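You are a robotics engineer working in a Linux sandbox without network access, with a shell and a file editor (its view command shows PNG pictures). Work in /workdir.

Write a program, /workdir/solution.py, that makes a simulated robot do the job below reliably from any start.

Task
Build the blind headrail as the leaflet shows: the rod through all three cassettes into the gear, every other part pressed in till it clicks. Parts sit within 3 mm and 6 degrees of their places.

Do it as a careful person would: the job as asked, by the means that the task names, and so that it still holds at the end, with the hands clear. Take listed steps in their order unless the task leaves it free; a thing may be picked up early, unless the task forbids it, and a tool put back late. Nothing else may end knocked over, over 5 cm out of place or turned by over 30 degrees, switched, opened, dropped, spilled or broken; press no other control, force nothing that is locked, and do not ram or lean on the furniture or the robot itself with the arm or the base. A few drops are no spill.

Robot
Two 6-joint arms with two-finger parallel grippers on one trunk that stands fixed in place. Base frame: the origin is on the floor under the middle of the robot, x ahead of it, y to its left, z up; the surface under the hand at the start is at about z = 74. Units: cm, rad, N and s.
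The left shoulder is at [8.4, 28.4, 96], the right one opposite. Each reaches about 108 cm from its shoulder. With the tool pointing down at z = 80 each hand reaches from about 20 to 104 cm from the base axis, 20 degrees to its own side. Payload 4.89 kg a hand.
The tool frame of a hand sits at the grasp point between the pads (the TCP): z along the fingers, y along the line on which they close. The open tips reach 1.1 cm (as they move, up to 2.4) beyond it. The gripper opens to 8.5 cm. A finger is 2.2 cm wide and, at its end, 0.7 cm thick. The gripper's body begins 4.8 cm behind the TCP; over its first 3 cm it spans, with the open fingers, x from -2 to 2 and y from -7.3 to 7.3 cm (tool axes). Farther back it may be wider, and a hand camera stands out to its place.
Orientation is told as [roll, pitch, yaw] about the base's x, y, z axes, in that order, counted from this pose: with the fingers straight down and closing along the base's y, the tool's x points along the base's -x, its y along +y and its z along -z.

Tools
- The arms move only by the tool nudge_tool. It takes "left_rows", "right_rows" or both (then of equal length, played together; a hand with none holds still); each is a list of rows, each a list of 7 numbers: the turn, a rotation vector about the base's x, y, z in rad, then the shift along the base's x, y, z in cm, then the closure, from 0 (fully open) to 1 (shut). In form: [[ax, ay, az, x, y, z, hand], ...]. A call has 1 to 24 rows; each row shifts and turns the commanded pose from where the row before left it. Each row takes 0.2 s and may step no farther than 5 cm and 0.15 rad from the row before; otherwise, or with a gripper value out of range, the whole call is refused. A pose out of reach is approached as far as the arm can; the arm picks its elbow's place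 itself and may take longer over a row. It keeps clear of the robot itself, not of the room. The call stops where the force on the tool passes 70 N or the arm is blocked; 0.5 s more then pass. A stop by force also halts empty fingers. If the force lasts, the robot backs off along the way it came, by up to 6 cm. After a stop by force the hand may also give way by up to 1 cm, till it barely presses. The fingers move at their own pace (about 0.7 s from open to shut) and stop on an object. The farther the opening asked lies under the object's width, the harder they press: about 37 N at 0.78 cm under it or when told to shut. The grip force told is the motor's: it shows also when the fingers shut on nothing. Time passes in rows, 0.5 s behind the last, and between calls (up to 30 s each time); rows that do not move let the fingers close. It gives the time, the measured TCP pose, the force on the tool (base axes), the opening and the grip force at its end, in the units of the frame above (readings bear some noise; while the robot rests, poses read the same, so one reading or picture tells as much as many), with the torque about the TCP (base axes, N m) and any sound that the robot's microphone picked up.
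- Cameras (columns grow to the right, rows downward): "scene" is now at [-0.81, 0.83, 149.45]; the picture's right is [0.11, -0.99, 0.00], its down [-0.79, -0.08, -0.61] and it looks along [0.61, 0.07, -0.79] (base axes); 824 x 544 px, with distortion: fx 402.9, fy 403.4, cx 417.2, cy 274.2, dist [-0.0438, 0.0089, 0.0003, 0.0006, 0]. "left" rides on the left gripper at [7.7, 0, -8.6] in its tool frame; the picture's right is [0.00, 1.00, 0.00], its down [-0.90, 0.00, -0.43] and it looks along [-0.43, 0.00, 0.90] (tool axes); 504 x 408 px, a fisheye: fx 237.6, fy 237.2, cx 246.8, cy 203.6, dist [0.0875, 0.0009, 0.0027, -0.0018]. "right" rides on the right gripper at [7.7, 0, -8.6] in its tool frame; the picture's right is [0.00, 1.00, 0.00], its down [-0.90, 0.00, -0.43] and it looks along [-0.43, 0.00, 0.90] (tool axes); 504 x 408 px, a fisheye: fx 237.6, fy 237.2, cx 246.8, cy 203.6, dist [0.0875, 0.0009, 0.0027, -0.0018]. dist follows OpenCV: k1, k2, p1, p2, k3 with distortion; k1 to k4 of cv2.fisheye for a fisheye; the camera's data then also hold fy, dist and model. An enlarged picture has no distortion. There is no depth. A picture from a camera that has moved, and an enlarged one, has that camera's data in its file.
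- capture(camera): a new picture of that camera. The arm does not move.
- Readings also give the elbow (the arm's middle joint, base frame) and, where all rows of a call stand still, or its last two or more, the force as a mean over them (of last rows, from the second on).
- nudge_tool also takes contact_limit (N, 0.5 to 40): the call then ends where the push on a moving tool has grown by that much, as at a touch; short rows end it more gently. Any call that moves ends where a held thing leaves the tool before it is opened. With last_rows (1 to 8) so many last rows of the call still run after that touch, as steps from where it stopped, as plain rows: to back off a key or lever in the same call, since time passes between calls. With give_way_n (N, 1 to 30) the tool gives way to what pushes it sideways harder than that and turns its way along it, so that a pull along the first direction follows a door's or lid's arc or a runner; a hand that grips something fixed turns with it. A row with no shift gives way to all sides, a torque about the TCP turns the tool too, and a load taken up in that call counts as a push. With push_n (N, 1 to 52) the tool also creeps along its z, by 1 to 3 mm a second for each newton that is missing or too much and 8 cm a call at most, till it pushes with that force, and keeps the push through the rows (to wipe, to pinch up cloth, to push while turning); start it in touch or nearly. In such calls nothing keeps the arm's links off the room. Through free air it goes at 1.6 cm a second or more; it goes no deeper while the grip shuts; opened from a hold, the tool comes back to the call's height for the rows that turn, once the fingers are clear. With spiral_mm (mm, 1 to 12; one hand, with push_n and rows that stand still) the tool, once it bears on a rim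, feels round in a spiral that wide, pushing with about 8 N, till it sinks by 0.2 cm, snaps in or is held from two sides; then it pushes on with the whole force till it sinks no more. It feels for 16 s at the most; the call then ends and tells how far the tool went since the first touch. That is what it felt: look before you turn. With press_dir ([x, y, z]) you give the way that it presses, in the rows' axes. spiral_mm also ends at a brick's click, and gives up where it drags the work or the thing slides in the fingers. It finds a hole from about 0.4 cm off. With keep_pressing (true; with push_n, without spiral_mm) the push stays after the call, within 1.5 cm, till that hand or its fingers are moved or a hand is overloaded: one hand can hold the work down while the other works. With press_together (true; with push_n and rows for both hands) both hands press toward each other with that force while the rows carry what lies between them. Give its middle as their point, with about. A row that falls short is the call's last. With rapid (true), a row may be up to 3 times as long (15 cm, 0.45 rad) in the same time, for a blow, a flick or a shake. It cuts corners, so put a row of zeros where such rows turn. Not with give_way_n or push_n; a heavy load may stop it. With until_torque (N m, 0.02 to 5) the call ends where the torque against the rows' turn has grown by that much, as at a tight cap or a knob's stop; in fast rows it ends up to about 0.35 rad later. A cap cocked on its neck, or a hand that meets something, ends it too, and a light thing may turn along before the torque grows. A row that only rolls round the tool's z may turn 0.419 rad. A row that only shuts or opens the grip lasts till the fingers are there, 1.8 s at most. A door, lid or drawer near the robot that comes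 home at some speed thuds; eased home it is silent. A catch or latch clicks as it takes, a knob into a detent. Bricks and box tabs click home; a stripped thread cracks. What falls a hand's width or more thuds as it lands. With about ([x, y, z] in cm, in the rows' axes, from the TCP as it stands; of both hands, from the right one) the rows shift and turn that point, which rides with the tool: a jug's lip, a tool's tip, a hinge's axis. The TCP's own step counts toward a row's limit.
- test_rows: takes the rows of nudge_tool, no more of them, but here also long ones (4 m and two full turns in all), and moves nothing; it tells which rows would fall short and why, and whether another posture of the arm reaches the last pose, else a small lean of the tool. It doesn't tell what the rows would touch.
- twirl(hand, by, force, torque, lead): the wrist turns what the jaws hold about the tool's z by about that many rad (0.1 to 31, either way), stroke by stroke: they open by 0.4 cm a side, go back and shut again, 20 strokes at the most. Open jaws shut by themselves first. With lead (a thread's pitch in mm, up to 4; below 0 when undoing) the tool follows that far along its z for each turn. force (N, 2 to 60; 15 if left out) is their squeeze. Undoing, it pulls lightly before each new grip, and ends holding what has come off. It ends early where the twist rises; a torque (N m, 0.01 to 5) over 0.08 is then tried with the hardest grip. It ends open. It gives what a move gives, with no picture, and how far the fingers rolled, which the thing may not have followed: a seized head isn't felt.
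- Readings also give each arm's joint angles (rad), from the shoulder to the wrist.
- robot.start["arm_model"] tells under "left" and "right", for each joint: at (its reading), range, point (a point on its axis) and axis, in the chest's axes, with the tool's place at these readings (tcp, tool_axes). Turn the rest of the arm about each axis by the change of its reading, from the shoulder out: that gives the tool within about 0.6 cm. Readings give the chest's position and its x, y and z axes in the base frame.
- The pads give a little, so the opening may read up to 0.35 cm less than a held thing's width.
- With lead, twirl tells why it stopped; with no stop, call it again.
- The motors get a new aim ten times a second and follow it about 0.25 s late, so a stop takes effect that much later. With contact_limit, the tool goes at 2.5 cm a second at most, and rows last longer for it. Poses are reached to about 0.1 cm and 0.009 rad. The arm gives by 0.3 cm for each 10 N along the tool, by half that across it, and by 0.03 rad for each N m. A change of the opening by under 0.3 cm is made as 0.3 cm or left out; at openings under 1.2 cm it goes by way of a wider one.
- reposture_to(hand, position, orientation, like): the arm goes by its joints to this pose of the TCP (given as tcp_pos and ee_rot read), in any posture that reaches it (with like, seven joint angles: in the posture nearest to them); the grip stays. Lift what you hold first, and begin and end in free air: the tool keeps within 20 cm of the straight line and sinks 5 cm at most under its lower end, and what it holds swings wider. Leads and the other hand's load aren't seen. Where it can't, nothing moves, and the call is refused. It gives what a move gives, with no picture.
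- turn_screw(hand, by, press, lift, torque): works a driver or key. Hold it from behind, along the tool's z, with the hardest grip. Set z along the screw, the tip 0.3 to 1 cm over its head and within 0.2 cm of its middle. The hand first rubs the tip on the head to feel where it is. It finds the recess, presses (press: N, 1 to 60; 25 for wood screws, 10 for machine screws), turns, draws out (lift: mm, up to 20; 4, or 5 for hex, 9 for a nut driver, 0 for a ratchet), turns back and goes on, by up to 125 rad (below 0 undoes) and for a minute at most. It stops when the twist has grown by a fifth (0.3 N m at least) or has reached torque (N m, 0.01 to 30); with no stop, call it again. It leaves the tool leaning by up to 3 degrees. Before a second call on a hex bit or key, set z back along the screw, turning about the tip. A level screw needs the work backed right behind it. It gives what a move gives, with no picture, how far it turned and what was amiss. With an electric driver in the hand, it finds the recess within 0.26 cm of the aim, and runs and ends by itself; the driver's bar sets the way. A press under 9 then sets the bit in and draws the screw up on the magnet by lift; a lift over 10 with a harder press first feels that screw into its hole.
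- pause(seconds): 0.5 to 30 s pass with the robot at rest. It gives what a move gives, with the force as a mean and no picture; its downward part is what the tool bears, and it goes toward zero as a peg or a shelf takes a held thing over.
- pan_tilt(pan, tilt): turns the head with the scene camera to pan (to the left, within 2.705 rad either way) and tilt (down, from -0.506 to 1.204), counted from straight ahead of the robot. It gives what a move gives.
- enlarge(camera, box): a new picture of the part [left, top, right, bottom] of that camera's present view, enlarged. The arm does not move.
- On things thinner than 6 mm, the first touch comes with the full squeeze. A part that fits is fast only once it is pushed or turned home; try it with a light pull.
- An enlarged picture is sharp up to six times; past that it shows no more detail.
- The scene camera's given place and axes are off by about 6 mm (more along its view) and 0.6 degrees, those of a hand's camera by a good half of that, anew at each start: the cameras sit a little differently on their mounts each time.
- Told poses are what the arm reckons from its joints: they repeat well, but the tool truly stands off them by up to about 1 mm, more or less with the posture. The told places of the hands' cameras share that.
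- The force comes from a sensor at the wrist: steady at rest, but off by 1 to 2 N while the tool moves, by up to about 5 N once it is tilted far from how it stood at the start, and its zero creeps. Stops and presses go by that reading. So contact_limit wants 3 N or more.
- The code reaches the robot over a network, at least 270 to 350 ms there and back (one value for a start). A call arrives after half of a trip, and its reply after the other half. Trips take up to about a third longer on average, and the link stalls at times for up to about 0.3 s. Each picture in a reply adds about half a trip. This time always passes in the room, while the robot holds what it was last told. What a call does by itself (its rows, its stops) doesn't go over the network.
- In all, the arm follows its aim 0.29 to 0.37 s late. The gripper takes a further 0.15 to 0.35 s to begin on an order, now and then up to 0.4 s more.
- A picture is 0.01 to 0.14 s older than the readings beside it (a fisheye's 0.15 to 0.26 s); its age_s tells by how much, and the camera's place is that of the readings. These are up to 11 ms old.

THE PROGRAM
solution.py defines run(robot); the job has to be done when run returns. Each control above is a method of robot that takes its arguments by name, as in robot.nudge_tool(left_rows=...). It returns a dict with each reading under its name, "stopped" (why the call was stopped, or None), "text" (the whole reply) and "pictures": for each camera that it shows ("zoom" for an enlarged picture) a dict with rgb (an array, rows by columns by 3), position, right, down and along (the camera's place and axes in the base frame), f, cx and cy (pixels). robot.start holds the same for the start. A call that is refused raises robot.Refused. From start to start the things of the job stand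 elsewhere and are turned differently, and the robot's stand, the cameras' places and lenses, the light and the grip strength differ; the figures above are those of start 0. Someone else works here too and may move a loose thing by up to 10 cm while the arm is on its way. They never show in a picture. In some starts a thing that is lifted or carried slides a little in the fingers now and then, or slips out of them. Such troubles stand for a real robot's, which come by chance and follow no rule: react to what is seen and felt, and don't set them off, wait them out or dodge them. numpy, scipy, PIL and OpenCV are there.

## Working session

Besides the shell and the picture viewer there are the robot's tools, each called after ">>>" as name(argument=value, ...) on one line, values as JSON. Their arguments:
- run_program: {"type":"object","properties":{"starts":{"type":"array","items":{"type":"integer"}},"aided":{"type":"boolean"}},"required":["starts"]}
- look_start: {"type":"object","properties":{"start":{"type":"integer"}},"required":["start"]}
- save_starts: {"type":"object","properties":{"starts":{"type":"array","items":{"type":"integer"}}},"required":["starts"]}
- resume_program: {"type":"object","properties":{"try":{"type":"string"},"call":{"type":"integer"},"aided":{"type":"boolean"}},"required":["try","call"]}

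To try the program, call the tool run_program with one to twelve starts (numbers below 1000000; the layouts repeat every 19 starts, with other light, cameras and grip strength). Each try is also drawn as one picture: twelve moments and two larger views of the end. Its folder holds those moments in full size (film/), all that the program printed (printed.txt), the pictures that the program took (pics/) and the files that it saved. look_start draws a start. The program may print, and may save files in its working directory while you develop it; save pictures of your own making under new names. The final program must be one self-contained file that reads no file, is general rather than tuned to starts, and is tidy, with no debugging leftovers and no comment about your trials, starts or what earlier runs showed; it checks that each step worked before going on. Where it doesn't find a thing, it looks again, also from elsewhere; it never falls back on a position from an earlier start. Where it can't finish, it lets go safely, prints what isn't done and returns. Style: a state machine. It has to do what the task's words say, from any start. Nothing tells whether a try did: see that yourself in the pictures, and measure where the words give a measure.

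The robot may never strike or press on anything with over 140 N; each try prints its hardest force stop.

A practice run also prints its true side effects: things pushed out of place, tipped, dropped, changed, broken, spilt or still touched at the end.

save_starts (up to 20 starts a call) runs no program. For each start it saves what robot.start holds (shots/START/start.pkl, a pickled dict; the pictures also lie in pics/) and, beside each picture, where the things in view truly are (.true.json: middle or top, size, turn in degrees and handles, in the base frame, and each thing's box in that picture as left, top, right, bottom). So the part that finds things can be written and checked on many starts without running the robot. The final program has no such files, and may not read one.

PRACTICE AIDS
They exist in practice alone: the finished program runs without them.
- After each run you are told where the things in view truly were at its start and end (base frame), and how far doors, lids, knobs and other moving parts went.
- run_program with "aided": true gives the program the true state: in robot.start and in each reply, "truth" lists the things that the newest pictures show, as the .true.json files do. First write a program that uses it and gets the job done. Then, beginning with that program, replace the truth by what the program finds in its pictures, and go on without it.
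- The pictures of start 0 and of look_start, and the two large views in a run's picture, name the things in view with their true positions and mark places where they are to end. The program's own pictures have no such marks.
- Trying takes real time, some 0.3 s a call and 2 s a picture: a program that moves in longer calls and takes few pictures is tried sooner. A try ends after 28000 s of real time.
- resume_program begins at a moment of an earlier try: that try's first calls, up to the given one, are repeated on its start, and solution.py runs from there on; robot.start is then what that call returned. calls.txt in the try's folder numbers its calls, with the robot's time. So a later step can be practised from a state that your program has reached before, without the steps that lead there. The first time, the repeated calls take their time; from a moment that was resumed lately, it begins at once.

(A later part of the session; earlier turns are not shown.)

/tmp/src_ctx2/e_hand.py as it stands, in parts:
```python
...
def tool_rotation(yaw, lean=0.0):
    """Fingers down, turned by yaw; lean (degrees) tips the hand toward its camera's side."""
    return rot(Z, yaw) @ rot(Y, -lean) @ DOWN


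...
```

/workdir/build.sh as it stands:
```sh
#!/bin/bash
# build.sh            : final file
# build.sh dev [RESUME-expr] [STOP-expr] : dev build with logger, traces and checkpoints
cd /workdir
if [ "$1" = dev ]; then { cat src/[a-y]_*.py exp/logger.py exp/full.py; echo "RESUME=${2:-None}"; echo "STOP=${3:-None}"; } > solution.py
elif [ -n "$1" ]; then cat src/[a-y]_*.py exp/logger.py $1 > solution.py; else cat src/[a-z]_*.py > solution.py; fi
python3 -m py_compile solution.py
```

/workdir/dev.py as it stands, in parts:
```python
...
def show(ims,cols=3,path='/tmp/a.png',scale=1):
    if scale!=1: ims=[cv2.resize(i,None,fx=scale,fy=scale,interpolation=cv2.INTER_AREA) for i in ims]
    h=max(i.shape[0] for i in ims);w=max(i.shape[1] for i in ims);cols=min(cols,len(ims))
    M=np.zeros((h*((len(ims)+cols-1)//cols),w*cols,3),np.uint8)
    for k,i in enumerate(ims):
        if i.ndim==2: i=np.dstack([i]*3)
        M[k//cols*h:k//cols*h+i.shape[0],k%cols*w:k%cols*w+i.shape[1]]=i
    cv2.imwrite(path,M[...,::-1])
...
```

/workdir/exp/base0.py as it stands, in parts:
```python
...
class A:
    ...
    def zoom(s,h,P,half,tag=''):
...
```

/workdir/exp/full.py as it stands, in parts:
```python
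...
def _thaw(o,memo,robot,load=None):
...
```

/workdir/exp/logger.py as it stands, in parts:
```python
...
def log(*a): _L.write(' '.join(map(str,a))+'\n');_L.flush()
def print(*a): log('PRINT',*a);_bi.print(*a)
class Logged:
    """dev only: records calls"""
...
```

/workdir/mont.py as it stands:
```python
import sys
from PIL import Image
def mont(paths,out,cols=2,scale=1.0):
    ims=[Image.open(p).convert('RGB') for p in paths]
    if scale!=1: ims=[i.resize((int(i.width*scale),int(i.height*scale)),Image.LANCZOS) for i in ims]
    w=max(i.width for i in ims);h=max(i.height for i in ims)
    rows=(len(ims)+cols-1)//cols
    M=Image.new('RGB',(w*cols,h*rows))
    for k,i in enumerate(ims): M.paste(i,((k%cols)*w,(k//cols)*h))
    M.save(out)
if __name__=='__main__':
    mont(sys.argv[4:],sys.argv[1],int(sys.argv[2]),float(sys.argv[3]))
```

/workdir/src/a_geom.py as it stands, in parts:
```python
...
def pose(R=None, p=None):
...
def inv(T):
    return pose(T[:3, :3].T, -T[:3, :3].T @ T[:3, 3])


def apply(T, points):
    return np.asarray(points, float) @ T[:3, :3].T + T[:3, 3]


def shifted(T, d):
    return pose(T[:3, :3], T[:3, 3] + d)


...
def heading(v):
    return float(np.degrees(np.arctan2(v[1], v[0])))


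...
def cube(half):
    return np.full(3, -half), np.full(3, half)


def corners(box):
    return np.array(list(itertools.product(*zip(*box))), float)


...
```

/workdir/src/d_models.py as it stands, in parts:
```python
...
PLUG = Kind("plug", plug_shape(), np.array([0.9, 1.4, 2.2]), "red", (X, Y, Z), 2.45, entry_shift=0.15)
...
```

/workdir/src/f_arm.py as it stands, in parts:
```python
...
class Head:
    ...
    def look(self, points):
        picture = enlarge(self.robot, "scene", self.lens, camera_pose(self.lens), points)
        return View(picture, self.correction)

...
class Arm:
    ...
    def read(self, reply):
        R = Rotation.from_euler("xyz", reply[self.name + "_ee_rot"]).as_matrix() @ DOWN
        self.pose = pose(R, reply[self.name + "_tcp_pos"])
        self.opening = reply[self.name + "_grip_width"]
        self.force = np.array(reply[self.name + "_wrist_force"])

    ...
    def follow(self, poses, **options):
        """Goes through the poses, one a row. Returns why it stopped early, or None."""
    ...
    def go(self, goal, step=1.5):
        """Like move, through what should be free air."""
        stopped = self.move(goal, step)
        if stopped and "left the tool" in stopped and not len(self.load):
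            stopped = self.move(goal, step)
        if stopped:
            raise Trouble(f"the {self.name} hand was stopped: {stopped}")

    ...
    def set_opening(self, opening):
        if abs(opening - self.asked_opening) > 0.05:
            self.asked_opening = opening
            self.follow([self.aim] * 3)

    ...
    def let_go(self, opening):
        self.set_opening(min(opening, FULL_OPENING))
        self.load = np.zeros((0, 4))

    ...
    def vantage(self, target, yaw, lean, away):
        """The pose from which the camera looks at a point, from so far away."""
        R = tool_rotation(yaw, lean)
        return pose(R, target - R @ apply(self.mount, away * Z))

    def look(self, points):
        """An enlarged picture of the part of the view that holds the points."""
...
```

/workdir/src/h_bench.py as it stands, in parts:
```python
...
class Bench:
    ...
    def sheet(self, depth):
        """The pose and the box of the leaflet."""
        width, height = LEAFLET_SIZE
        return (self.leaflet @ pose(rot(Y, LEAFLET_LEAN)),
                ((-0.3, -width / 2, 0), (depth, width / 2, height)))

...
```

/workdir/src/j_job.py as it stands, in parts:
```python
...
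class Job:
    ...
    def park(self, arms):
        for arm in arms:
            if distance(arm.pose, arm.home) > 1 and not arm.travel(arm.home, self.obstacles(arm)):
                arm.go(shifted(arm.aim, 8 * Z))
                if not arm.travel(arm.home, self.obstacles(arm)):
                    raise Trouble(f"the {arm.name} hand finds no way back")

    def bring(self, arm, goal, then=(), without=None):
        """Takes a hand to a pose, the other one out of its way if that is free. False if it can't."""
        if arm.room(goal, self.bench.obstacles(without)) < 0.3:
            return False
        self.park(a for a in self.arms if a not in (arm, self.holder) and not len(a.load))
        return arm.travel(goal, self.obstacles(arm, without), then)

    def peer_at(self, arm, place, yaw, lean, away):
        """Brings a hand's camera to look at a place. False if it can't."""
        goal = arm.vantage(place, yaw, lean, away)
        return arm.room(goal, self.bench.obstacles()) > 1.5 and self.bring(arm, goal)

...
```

View /tmp/a.png

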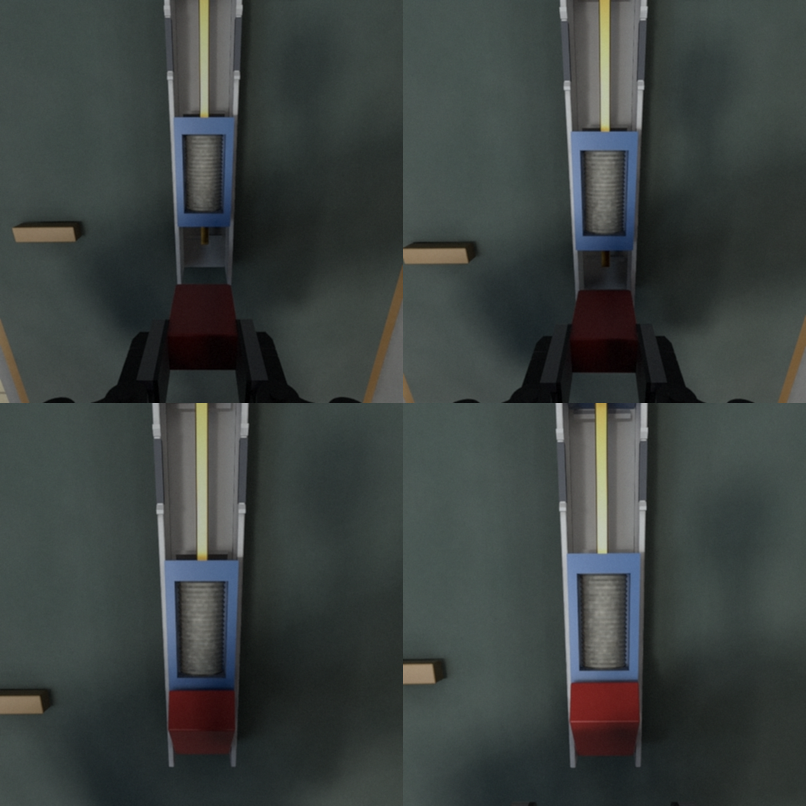

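```bash
cd /workdir; awk '/== CALIBRATE/{f=1} /== SURVEY/{f=0} f' runs/014_start1/out.txt | grep enlarge | head -20; ls runs/014_start1/pics/*zoom.png | head -16; ls pics runs/00[2-7]*/pics | head -80
```

```text
   [10] enlarge left 
   [13] enlarge left 
   [16] enlarge left 
   [19] enlarge left 
   [22] enlarge left 
   [25] enlarge left 
   [30] enlarge right 
   [33] enlarge right 
   [36] enlarge right 
   [39] enlarge right 
   [42] enlarge right 
   [45] enlarge scene 
   [46] enlarge scene 
   [47] enlarge scene 
   [48] enlarge scene 
   [49] enlarge scene 
   [50] enlarge scene 
runs/014_start1/pics/008_zoom.png
runs/014_start1/pics/012_zoom.png
runs/014_start1/pics/015_zoom.png
runs/014_start1/pics/019_zoom.png
runs/014_start1/pics/023_zoom.png
runs/014_start1/pics/026_zoom.png
runs/014_start1/pics/030_zoom.png
runs/014_start1/pics/036_zoom.png
runs/014_start1/pics/040_zoom.png
runs/014_start1/pics/044_zoom.png
runs/014_start1/pics/048_zoom.png
runs/014_start1/pics/051_zoom.png
runs/014_start1/pics/056_zoom.png
runs/014_start1/pics/057_zoom.png
runs/014_start1/pics/058_zoom.png
runs/014_start1/pics/059_zoom.png
pics:

runs/002_start5/pics:
000_left.json
000_left.png
000_right.json
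000_right.png
000_scene.json
000_scene.png
001_zoom.json
001_zoom.png
002_zoom.json
002_zoom.png
003_zoom.json
003_zoom.png
004_zoom.json
004_zoom.png
005_zoom.json
005_zoom.png
006_zoom.json
006_zoom.png
007_zoom.json
007_zoom.png

runs/003_start1/pics:
000_left.json
000_left.png
000_right.json
000_right.png
000_scene.json
000_scene.png
003_left.json
003_left.png
004_zoom.json
004_zoom.png
007_left.json
007_left.png
008_zoom.json
008_zoom.png
010_left.json
010_left.png
011_zoom.json
011_zoom.png
013_left.json
013_left.png
015_zoom.json
015_zoom.png
017_left.json
017_left.png
018_zoom.json
018_zoom.png
021_left.json
021_left.png
022_zoom.json
022_zoom.png
024_left.json
024_left.png
025_zoom.json
025_zoom.png
029_left.json
029_left.png
030_zoom.json
030_zoom.png
034_right.json
034_right.png
035_zoom.json
035_zoom.png
037_right.json
037_right.png
038_zoom.json
038_zoom.png
041_right.json
041_right.png
042_zoom.json
042_zoom.png
044_right.json
044_right.png
045_zoom.json
045_zoom.png
```

```bash
cd /workdir; python3 - <<'E'
exec(open('dev.py').read())
ims=[]
for n in (36,40,44,48,51,15):
    im=cv2.imread('runs/014_start1/pics/%03d_zoom.png'%n)[...,::-1].astype(np.float32)
    im=(np.clip(im/255*1.3,0,1)**0.75*255).astype(np.uint8);ims.append(im)
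show(ims,3)
E
python3 mont.py /tmp/b.png 3 0.8 runs/002_start5/pics/00[1-6]_zoom.png
```

```text
(no output)
```

View /tmp/a.png

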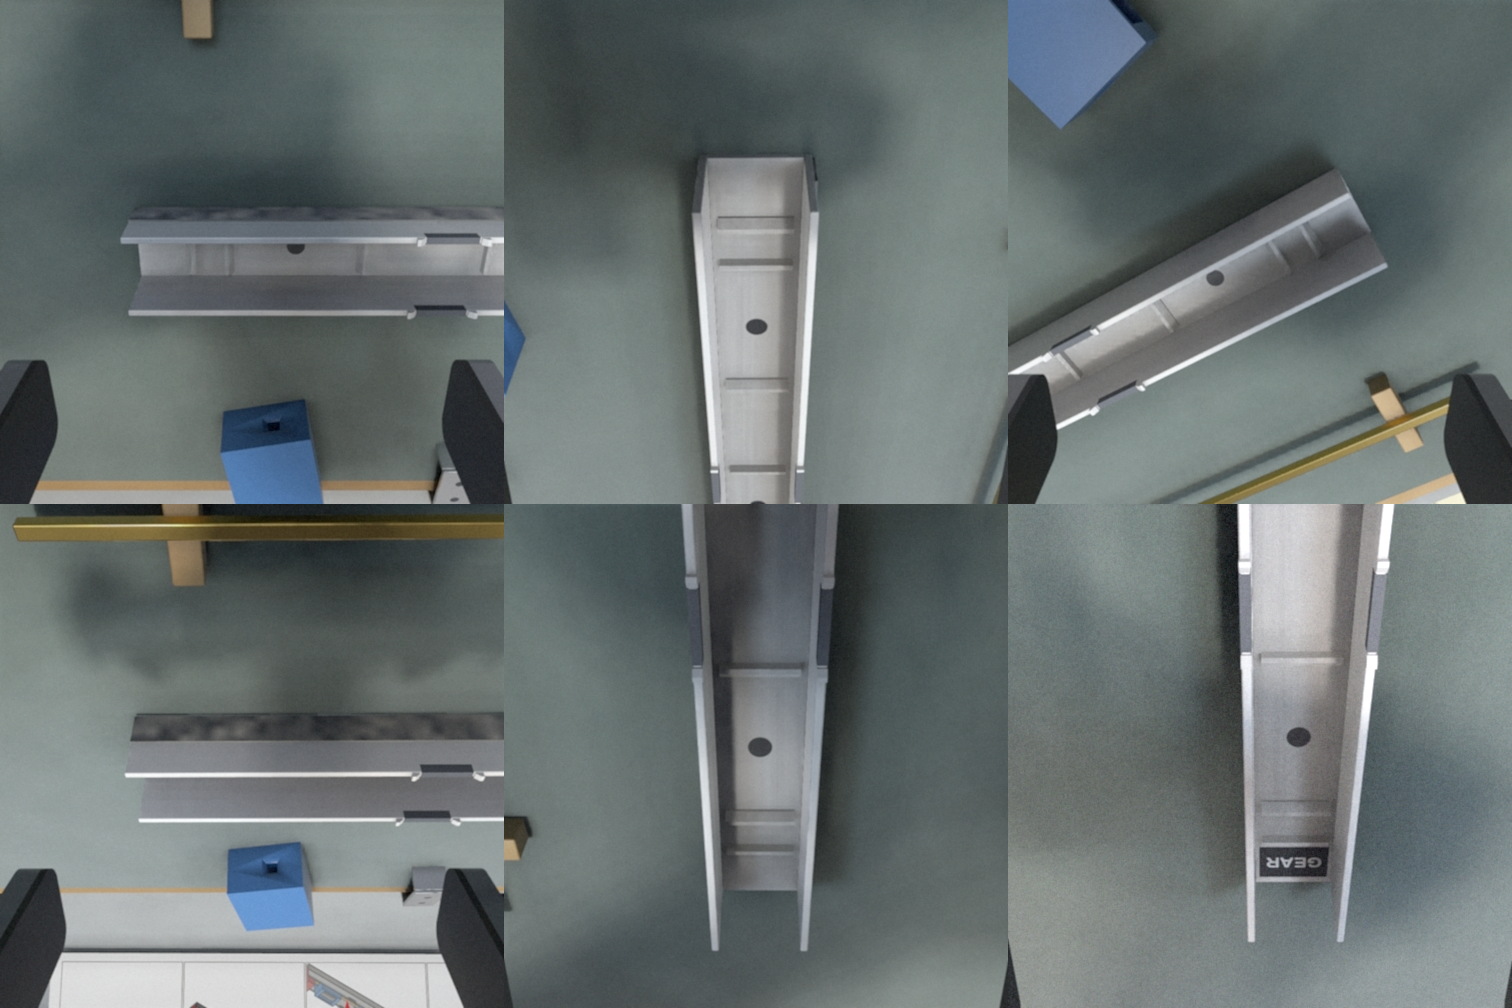

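View /tmp/b.png

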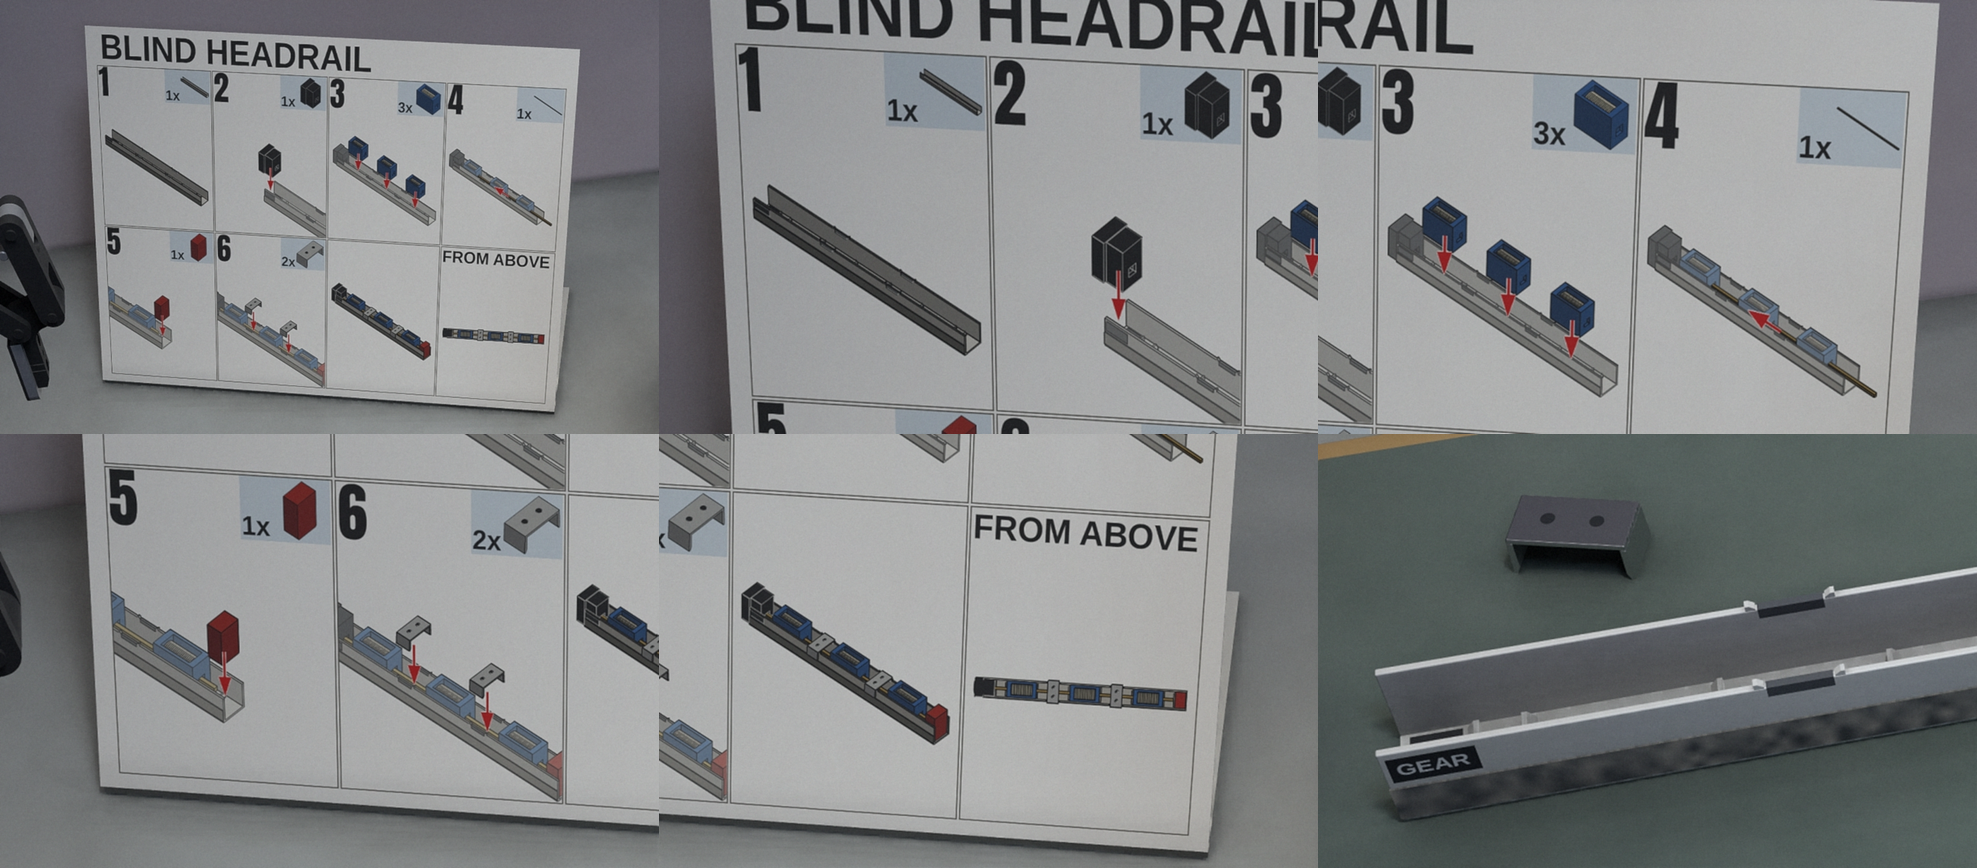

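```bash
cd /workdir; head -5 runs/016_start1/calls.txt; tail -45 runs/016_start1/calls.txt | cut -c1-150; ls exp; cat shots/1/*true.json | head -c 2500
```

```text
1 0.2 s test_rows
2 3.6 s nudge_tool
3 4.0 s test_rows
4 6.8 s nudge_tool
5 8.2 s pan_tilt
463 918.4 s nudge_tool
464 918.8 s enlarge
465 921.1 s nudge_tool
466 923.0 s nudge_tool
467 925.8 s nudge_tool
468 928.1 s nudge_tool
469 929.7 s nudge_tool
470 931.2 s nudge_tool
471 932.7 s nudge_tool
472 934.3 s nudge_tool
473 936.1 s nudge_tool
474 938.0 s nudge_tool
475 939.8 s nudge_tool
476 941.7 s nudge_tool
477 944.1 s nudge_tool
478 944.4 s enlarge
479 946.7 s nudge_tool
480 950.7 s nudge_tool
481 953.7 s nudge_tool
482 955.9 s nudge_tool
483 958.6 s nudge_tool
484 959.0 s test_rows
485 961.5 s nudge_tool
486 961.8 s enlarge
487 964.7 s nudge_tool
488 965.1 s enlarge
489 968.4 s nudge_tool
490 970.2 s nudge_tool
491 973.0 s nudge_tool
492 975.2 s nudge_tool
493 976.8 s nudge_tool
494 978.4 s nudge_tool
495 979.9 s nudge_tool
496 981.5 s nudge_tool
497 983.3 s nudge_tool
498 985.1 s nudge_tool
499 986.9 s nudge_tool
500 988.9 s nudge_tool
501 991.3 s nudge_tool
502 991.7 s enlarge
503 994.2 s nudge_tool
504 998.6 s nudge_tool
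505 1001.7 s nudge_tool
506 1003.9 s nudge_tool
507 1006.5 s nudge_tool
base0.py
e1.py
e2.py
e3.py
full.py
logger.pycat: 'shots/1/*true.json': No such file or directory
```

```bash
cd /workdir; ls shots shots/1 shots/1/pics; python3 - <<'E'
import json,glob
for f in glob.glob('/workdir/shots/1/pics/*scene*true.json'):
    d=json.load(open(f))
    print(json.dumps(d)[:3000])
E
cat >> exp/full.py <<'E'
E
cat > exp/e4.py <<'E'
def run(robot):
    R=Logged(robot,477);f=open('/workdir/runs/016_start1/ck.pkl','rb');ck=None
    while ck is None or ck[0]!=477: ck=_pk.load(f)
    job=_thaw(ck[2],{},R);arm=job.arm;b=job.bench
    tgt=apply(b.channel,(17,0,2))
    h=heading(b.channel[:3,0])
    arm.set_opening(8.5)
    for yaw,lean,away in ((h,0,17),(h,-20,18),(h+180,45,18),(h+180,70,20),(h+180,80,20),(h,-40,19),(h+150,65,20)):
        ok=job.peer_at(arm,tgt,yaw,lean,away);log(yaw,lean,ok)
        if ok: v=arm.look(tgt+corners(cube(2.8)));log(apply(inv(b.channel),v.pose[:3,3]))
E
sed -n '1,32p' exp/full.py > exp/thaw.py; tail -3 exp/thaw.py; cat exp/thaw.py exp/e4.py > /tmp/e.py; ./build.sh /tmp/e.py; grep -n "def tool_rotation" -A6 src/*.py
```

```text
shots:
0
1
10
11
12
13
14
15
16
17
18
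2
3
4
5
6
7
8
9

shots/1:
pics
start.pkl

shots/1/pics:
000_left.json
000_left.png
000_left.true.json
000_right.json
000_right.png
000_right.true.json
000_scene.json
000_scene.png
000_scene.true.json
{"time_s": 0.0, "things": [{"name": "drive rod", "centre": [45.8, 5.0, 76.3], "size": [33.2, 0.5, 0.5], "yaw": -90.0, "tilt": 0, "foot_top_z": [76.1, 76.6], "box": [312, 319, 482, 325]}, {"name": "winder gear", "centre": [50.3, 41.7, 76.5], "size": [3.5, 3.4, 4.6], "yaw": 94.0, "tilt": 90, "foot_top_z": [74.6, 78.5], "box": [204, 286, 231, 315]}, {"name": "cord cassette", "centre": [43.3, -33.8, 76.3], "size": [5.2, 2.8, 4.2], "yaw": -97.0, "tilt": 90, "foot_top_z": [74.9, 77.7], "box": [583, 321, 617, 351]}, {"name": "cord cassette", "centre": [56.8, -27.4, 76.3], "size": [5.2, 2.8, 4.2], "yaw": 68.0, "tilt": 90, "foot_top_z": [74.9, 77.7], "box": [538, 265, 570, 295]}, {"name": "cord cassette", "centre": [67.8, -4.0, 76.3], "size": [5.2, 2.8, 4.2], "yaw": 11.0, "tilt": 90, "foot_top_z": [74.9, 77.7], "box": [430, 227, 454, 255]}, {"name": "end plug", "centre": [83.7, -27.4, 74.9], "size": [1.8, 2.8, 4.4], "yaw": 13.0, "tilt": 90, "foot_top_z": [74.0, 75.8], "box": [525, 190, 543, 208]}, {"name": "mounting clip", "centre": [69.9, 5.6, 75.2], "size": [2.0, 4.0, 1.6], "yaw": -87.0, "tilt": 13, "foot_top_z": [74.0, 76.5], "box": [395, 229, 404, 244]}, {"name": "mounting clip", "centre": [42.6, 23.3, 75.7], "size": [2.0, 4.0, 1.6], "yaw": 14.0, "tilt": 0, "foot_top_z": [74.9, 76.5], "box": [290, 328, 313, 345]}, {"name": "headrail channel", "centre": [56.3, 8.0, 76.6], "size": [36.0, 3.4, 3.4], "yaw": -90.0, "tilt": 0, "foot_top_z": [74.9, 78.3], "box": [296, 267, 472, 291]}, {"name": "headrail work board", "centre": [55.3, 2.0, 75.0], "size": [86.0, 32.0, 2.1], "yaw": -90.0, "tilt":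 0, "foot_top_z": [74.0, 76.1], "box": [188, 232, 640, 361]}]}
    resume=RESUME
    ck=None
    if resume:
src/e_hand.py:73:def tool_rotation(yaw, lean=0.0):
src/e_hand.py-74-    """Fingers down, turned by yaw; lean (degrees) tips the hand toward its camera's side."""
src/e_hand.py-75-    return rot(Z, yaw) @ rot(Y, -lean) @ DOWN
src/e_hand.py-76-
src/e_hand.py-77-
src/e_hand.py-78-def between(A, B, long_way=False, shift=2.0, turn=0.1):
src/e_hand.py-79-    """Poses from A (left out) to B: the lean and the turn about the vertical change evenly."""Sorry: IndentationError: expected an indented block after 'if' statement on line 2215 (solution.py, line 2216)
```

```bash
cd /workdir; awk '/^def run\(robot/{exit} {print}' exp/full.py > exp/thaw.py; sed -i 's/for yaw,lean,away in .*/for yaw,lean,away in ((h+180,0,17),(h+180,20,18),(h+180,45,19),(h,-45,20),(h,-70,20),(h,-85,20),(h+20,-70,20),(h+180,-15,20)):/' exp/e4.py; cat exp/thaw.py exp/e4.py > /tmp/e.py; ./build.sh /tmp/e.py; python3 - <<'E'
exec(open('/workdir/dev.py').read())
M=pose(np.column_stack([[0,1,0],[-.9,0,-.43],[-.43,0,.9]]),(7.7,0,-8.6))
for yaw,lean in ((0,0),(0,45),(0,-45),(0,-70)):
    R=tool_rotation(yaw,lean);print(yaw,lean,R@M[:3,2],R@M[:3,3],R[:,2])
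E
```

```text
0 0 [ 0.43  0.   -0.9 ] [-7.7  0.   8.6] [ 0.  0. -1.]
0 45 [ 0.94   0.    -0.332] [-11.526   0.      0.636] [ 0.707  0.    -0.707]
0 -45 [-0.332  0.    -0.94 ] [ 0.636  0.    11.526] [-0.707  0.    -0.707]
0 -70 [-0.699  0.    -0.712] [ 5.448  0.    10.177] [-0.94   0.    -0.342]
```

View /workdir/start0/pics/000_scene.png

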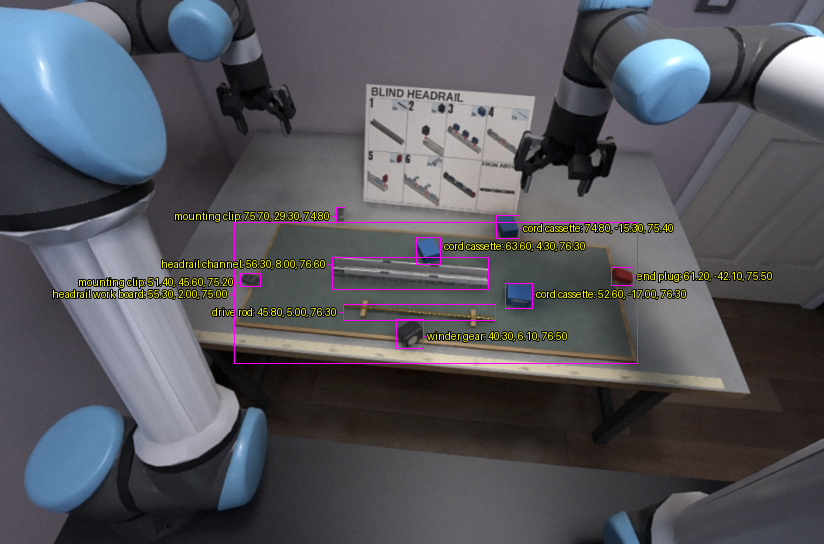

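```bash
cd /workdir; sed -i 's/for yaw,lean,away in .*/for yaw,lean,away in ((h+180,0,18),(h+180,25,19),(h+180,45,20),(h+180,52,22),(h+160,45,20),(h+180,-20,20)):/' exp/e4.py; cat exp/thaw.py exp/e4.py > /tmp/e.py; ./build.sh /tmp/e.py
```

```text
(no output)
```

>>> resume_program(try="016_start1", call=477, aided=true)

```text
start 1: the program ran to its end; ended at 970 s after 20 calls; force stops 0; side effects: none; picture: runs/017_start1/film.png
truly, at the start (base frame, cm): drive rod middle [45.8, 5.0, 76.3], turned -90.0 degrees; winder gear middle [50.3, 41.7, 76.5], turned 94.0 degrees; cord cassette middle [43.3, -33.8, 76.3], turned -97.0 degrees; cord cassette middle [56.8, -27.4, 76.3], turned 68.0 degrees; cord cassette middle [67.8, -4.0, 76.3], turned 11.0 degrees; end plug middle [83.7, -27.4, 74.9], turned 13.0 degrees; mounting clip middle [69.9, 5.6, 75.2], turned -87.0 degrees; mounting clip middle [42.6, 23.3, 75.7], turned 14.0 degrees; headrail channel middle [56.3, 8.0, 76.6], turned -90.0 degrees; headrail work board middle [55.3, 2.0, 75.0], turned -90.0 degrees
truly, at the end (base frame, cm): drive rod middle [56.4, 9.2, 76.8], turned -90.0 degrees; winder gear middle [56.5, 26.0, 77.5], turned -90.0 degrees; cord cassette middle [56.3, -2.9, 77.3], turned 89.0 degrees; cord cassette middle [56.4, 8.3, 77.3], turned -91.0 degrees; cord cassette middle [56.4, 19.5, 77.3], turned 90.0 degrees; end plug middle [56.3, -7.3, 78.6], turned 89.0 degrees; mounting clip middle [69.9, 5.6, 75.2], turned -87.0 degrees; mounting clip middle [42.6, 23.3, 75.7], turned 14.0 degrees; headrail work board middle [55.3, 2.0, 75.0], turned -90.0 degrees; headrail channel middle [56.4, 8.3, 76.6], turned -90.0 degrees; headrail leaflet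 middle [92.9, -1.1, 87.3], turned -91.0 degrees
```

```bash
cd /workdir; cat runs/017_start1/out.txt | cut -c1-160; python3 - <<'E'
exec(open('dev.py').read())
ims=[]
for f in sorted(glob.glob('runs/017_start1/pics/*zoom.png'))[-6:]:
    im=cv2.imread(f)[...,::-1].astype(np.float32);print(f)
    im=(np.clip(im/255*1.3,0,1)**0.65*255).astype(np.uint8);ims.append(im)
show(ims,3)
E
```

```text
   [478] t=946.5 r 3  [56.27, -8.53, 87.98] [-0.007, -0.009, -1.58] F [0.3, -1.4, 0.7] w 8.53  
   [480] t=952.7 r 24  [56.26, -8.71, 84.9] [-0.004, 0.0, 1.316] F [0.8, -0.8, 1.0] w 8.53  
   [481] t=954.4 r 3  [56.25, -8.82, 84.63] [-0.003, 0.0, 1.553] F [0.7, -0.6, 0.9] w 8.53  
89.44766506724328 0 True
   [482] enlarge right 
[25.031 -0.249 18.242]
   [484] t=957.3 r 5  [56.2, -12.86, 84.52] [0.0, -0.438, 1.559] F [2.4, -0.1, 0.7] w 8.53  
89.44766506724328 25 True
   [485] enlarge right 
[31.952 -0.16  13.928]
   [487] t=960.0 r 4  [56.28, -16.16, 82.96] [0.005, -0.785, 1.557] F [4.0, -0.1, 1.4] w 8.53  
89.44766506724328 45 True
   [488] enlarge right 
[36.076 -0.049  8.386]
   [490] t=962.2 r 2  [56.21, -18.83, 82.48] [0.009, -0.906, 1.546] F [4.1, -0.1, 0.6] w 8.53  
89.44766506724328 52 True
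   [491] enlarge right 
[38.693 -0.196  6.498]
   [493] t=965.0 r 5  [53.7, -15.76, 82.98] [0.005, -0.785, 1.204] F [3.3, -1.3, 0.1] w 8.53  
69.44766506724328 45 True
   [494] enlarge right 
[34.944 -6.642  8.426]
   [496] t=969.2 r 11  [56.26, -6.44, 86.21] [-0.002, 0.351, 1.557] F [0.0, -0.9, -0.8] w 8.53  
89.44766506724328 -20 True
   [497] enlarge right 
[19.272 -0.163 22.07 ]
runs/017_start1/pics/536_zoom.png
runs/017_start1/pics/539_zoom.png
runs/017_start1/pics/542_zoom.png
runs/017_start1/pics/545_zoom.png
runs/017_start1/pics/548_zoom.png
runs/017_start1/pics/551_zoom.png
```

View /tmp/a.png

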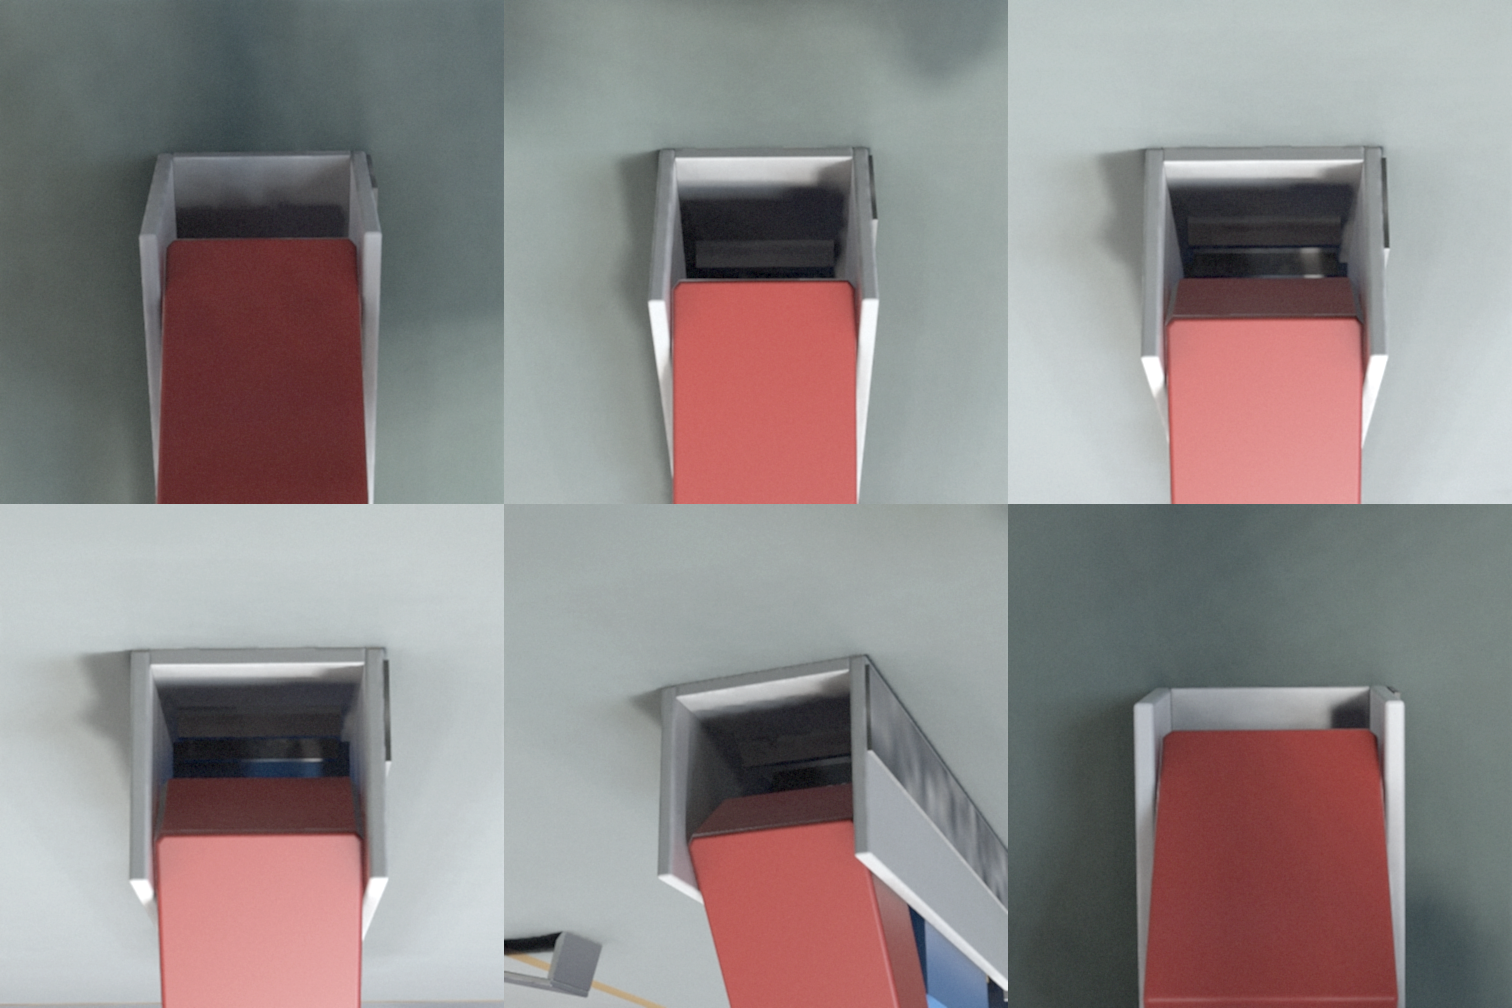

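```bash
cd /workdir; cat > exp/e5.py <<'E'
def run(robot):
    R=Logged(robot,468);f=open('/workdir/runs/016_start1/ck.pkl','rb');ck=None
    while ck is None or ck[0]!=458: ck=_pk.load(f)
    job=_thaw(ck[2],{},R);arm=job.arm;b=job.bench
    arm.read(robot.start);arm.aim=arm.pose;arm.clicked=False
    def tr():
        for t in R.truth:
            if any(k in t['name'] for k in ('plug','channel','rod')): log('     ',t['name'],t['centre'],t['tilt'])
    arm.look(apply(b.channel,(16,0,3))+corners(cube(4)));tr()
    for i in range(22):
        arm.follow([shifted(arm.aim,-0.15*s*Z) for s in (0.5,1,1)])
        if i%4==3: arm.look(apply(b.channel,(16,0,3))+corners(cube(4)));tr()
        if arm.clicked or arm.force[2]>50: break
    arm.look(apply(b.channel,(16,0,3))+corners(cube(4)));tr()
    arm.let_go(4.2);arm.go(shifted(arm.aim,5*Z),1)
    arm.look(apply(b.channel,(16,0,3))+corners(cube(4)));tr()
    job.park(job.arms)
    T=b.sheet(0.3)[0];arm.set_opening(8.5)
    h=heading(b.leaflet[:3,0])
    for y,z in ((15.5,6),(-5,6),(-15.5,6),(-15.5,17)):
        tgt=apply(T,(0,y,z));goal=arm.vantage(tgt,h,35,22)
        ok=job.bring(arm,goal);log(ok)
        if ok: arm.look(apply(T,corners(((0,y-5,z-5),(0,y+5,z+5)))))
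E
cat exp/thaw.py exp/e5.py > /tmp/e.py; ./build.sh /tmp/e.py
```

```text
(no output)
```

>>> resume_program(try="016_start1", call=468, aided=true)

```text
start 1: the program ran to its end; ended at 981 s after 37 calls; force stops 0; side effects: none; picture: runs/018_start1/film.png
truly, at the start (base frame, cm): drive rod middle [45.8, 5.0, 76.3], turned -90.0 degrees; winder gear middle [50.3, 41.7, 76.5], turned 94.0 degrees; cord cassette middle [43.3, -33.8, 76.3], turned -97.0 degrees; cord cassette middle [56.8, -27.4, 76.3], turned 68.0 degrees; cord cassette middle [67.8, -4.0, 76.3], turned 11.0 degrees; end plug middle [83.7, -27.4, 74.9], turned 13.0 degrees; mounting clip middle [69.9, 5.6, 75.2], turned -87.0 degrees; mounting clip middle [42.6, 23.3, 75.7], turned 14.0 degrees; headrail channel middle [56.3, 8.0, 76.6], turned -90.0 degrees; headrail work board middle [55.3, 2.0, 75.0], turned -90.0 degrees
truly, at the end (base frame, cm): drive rod middle [56.4, 9.2, 76.8], turned -90.0 degrees; winder gear middle [56.5, 26.0, 77.5], turned -90.0 degrees; cord cassette middle [56.3, -3.0, 77.3], turned 89.0 degrees; cord cassette middle [56.4, 8.2, 77.3], turned -91.0 degrees; cord cassette middle [56.4, 19.4, 77.3], turned 90.0 degrees; end plug middle [56.3, -8.6, 77.4], turned 89.0 degrees; mounting clip middle [69.9, 5.6, 75.2], turned -87.0 degrees; mounting clip middle [42.6, 23.3, 75.7], turned 14.0 degrees; headrail leaflet middle [92.9, -1.1, 87.3], turned -91.0 degrees; headrail work board middle [55.3, 2.0, 75.0], turned -90.0 degrees; headrail channel middle [56.4, 8.2, 76.6], turned -90.0 degrees
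```

```bash
cd /workdir; cat runs/018_start1/out.txt | cut -c1-160
```

```text
   [469] enlarge right 
      drive rod [56.4, 9.2, 76.8] 0
      end plug [56.3, -8.7, 79.1] 1
      headrail channel [56.4, 8.2, 76.6] 0
   [470] t=930.2 r 3  [56.27, -8.66, 82.6] [-0.007, -0.009, -1.58] F [-0.1, -1.2, 3.8] w 2.81  
   [471] t=931.8 r 3  [56.28, -8.65, 82.6] [-0.007, -0.01, -1.58] F [-1.2, -1.4, 8.2] w 2.81  
   [472] t=933.4 r 3  [56.28, -8.64, 82.54] [-0.007, -0.01, -1.58] F [-1.3, -1.5, 9.4] w 2.81  
   [473] t=935.0 r 3  [56.28, -8.63, 82.15] [-0.007, -0.009, -1.58] F [-0.5, -0.8, 3.9] w 2.81  
   [474] enlarge right 
      drive rod [56.4, 9.2, 76.8] 0
      end plug [56.3, -8.7, 78.7] 1
      headrail channel [56.4, 8.2, 76.6] 0
   [475] t=937.1 r 3  [56.26, -8.64, 81.99] [-0.007, -0.009, -1.58] F [-0.3, -0.6, 4.4] w 2.81  
   [476] t=938.7 r 3  [56.26, -8.63, 81.98] [-0.007, -0.01, -1.58] F [-1.3, -1.1, 7.5] w 2.81  
   [477] t=940.2 r 3  [56.27, -8.62, 81.93] [-0.007, -0.01, -1.58] F [-1.6, -1.4, 9.6] w 2.81  
   [478] t=941.9 r 3  [56.28, -8.61, 81.88] [-0.007, -0.01, -1.58] F [-2.3, -1.8, 13.1] w 2.81  
   [479] enlarge right 
      drive rod [56.4, 9.2, 76.8] 0
      end plug [56.3, -8.6, 78.4] 1
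      headrail channel [56.4, 8.2, 76.6] 0
   [480] t=944.0 r 3  [56.28, -8.6, 81.87] [-0.007, -0.01, -1.58] F [-3.0, -2.0, 16.9] w 2.81  
   [481] t=945.6 r 3  [56.31, -8.6, 81.78] [-0.007, -0.01, -1.58] F [-2.5, -1.8, 17.2] w 2.81  
   [482] t=947.2 r 3  [56.32, -8.6, 81.78] [-0.007, -0.012, -1.58] F [-3.5, -2.6, 21.5] w 2.81  
   [483] t=948.8 r 3  [56.32, -8.61, 81.77] [-0.007, -0.009, -1.579] F [-4.1, -0.8, 23.7] w 2.81  
   [484] enlarge right 
      drive rod [56.4, 9.2, 76.8] 0
      end plug [56.3, -8.6, 78.3] 1
      headrail channel [56.4, 8.2, 76.6] 0
   [485] t=951.0 r 3  [56.31, -8.61, 81.27] [-0.004, -0.007, -1.58] F [-1.2, -1.2, 15.6] w 2.81  
   [486] t=952.6 r 3  [56.3, -8.58, 80.8] [-0.007, -0.01, -1.58] F [-2.5, -2.1, 11.6] w 2.81  ['heard: snap']
   [487] enlarge right 
      drive rod [56.4, 9.2, 76.8] 0
      end plug [56.3, -8.6, 77.4] 1
      headrail channel [56.4, 8.2, 76.6] 0
   [488] t=955.5 r 3  [56.3, -8.59, 80.8] [-0.007, -0.009, -1.58] F [0.4, -1.0, 1.1] w 4.21  
   [489] t=957.8 r 7  [56.24, -8.7, 85.36] [-0.007, -0.009, -1.58] F [1.4, -0.2, -0.1] w 4.21  
   [490] enlarge right 
      drive rod [56.4, 9.2, 76.8] 0
      end plug [56.3, -8.6, 77.4] 1
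      headrail channel [56.4, 8.2, 76.6] 0
   [492] t=962.9 r 14  [41.93, -47.01, 103.93] [0.003, 0.002, -0.002] F [0.2, -0.3, 0.0] w 4.21  
   [493] t=965.1 r 3  [41.93, -47.02, 103.93] [0.003, 0.002, 0.0] F [0.5, -0.3, 0.1] w 8.53  
   [495] t=971.1 r 23  [80.34, 14.63, 87.65] [0.01, -0.611, -0.025] F [0.1, -3.0, 0.0] w 8.53  
True
   [496] enlarge right 
   [498] t=974.4 r 7  [80.15, -5.94, 87.72] [0.012, -0.613, -0.024] F [0.1, -1.6, -0.6] w 8.53  
True
   [499] enlarge right 
   [501] t=977.4 r 5  [80.1, -16.43, 87.62] [0.012, -0.613, -0.024] F [0.7, -1.7, 0.0] w 8.53  
True
   [502] enlarge right 
   [504] t=980.2 r 5  [85.07, -16.55, 97.47] [0.01, -0.611, -0.024] F [-0.2, -1.6, 0.0] w 8.53  
True
   [505] enlarge right 
```

```bash
cd /workdir
python3 - <<'E'
exec(open('dev.py').read())
ims=[]
for f in sorted(glob.glob('runs/018_start1/pics/*zoom.png'))[-4:]:
    im=cv2.imread(f)[...,::-1].astype(np.float32);print(f)
    im=(np.clip(im/255*1.2,0,1)**0.8*255).astype(np.uint8);ims.append(cv2.resize(im,None,fx=1.5,fy=1.5,interpolation=cv2.INTER_CUBIC))
show(ims,2)
E
```

```text
runs/018_start1/pics/550_zoom.png
runs/018_start1/pics/553_zoom.png
runs/018_start1/pics/556_zoom.png
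runs/018_start1/pics/559_zoom.png
```

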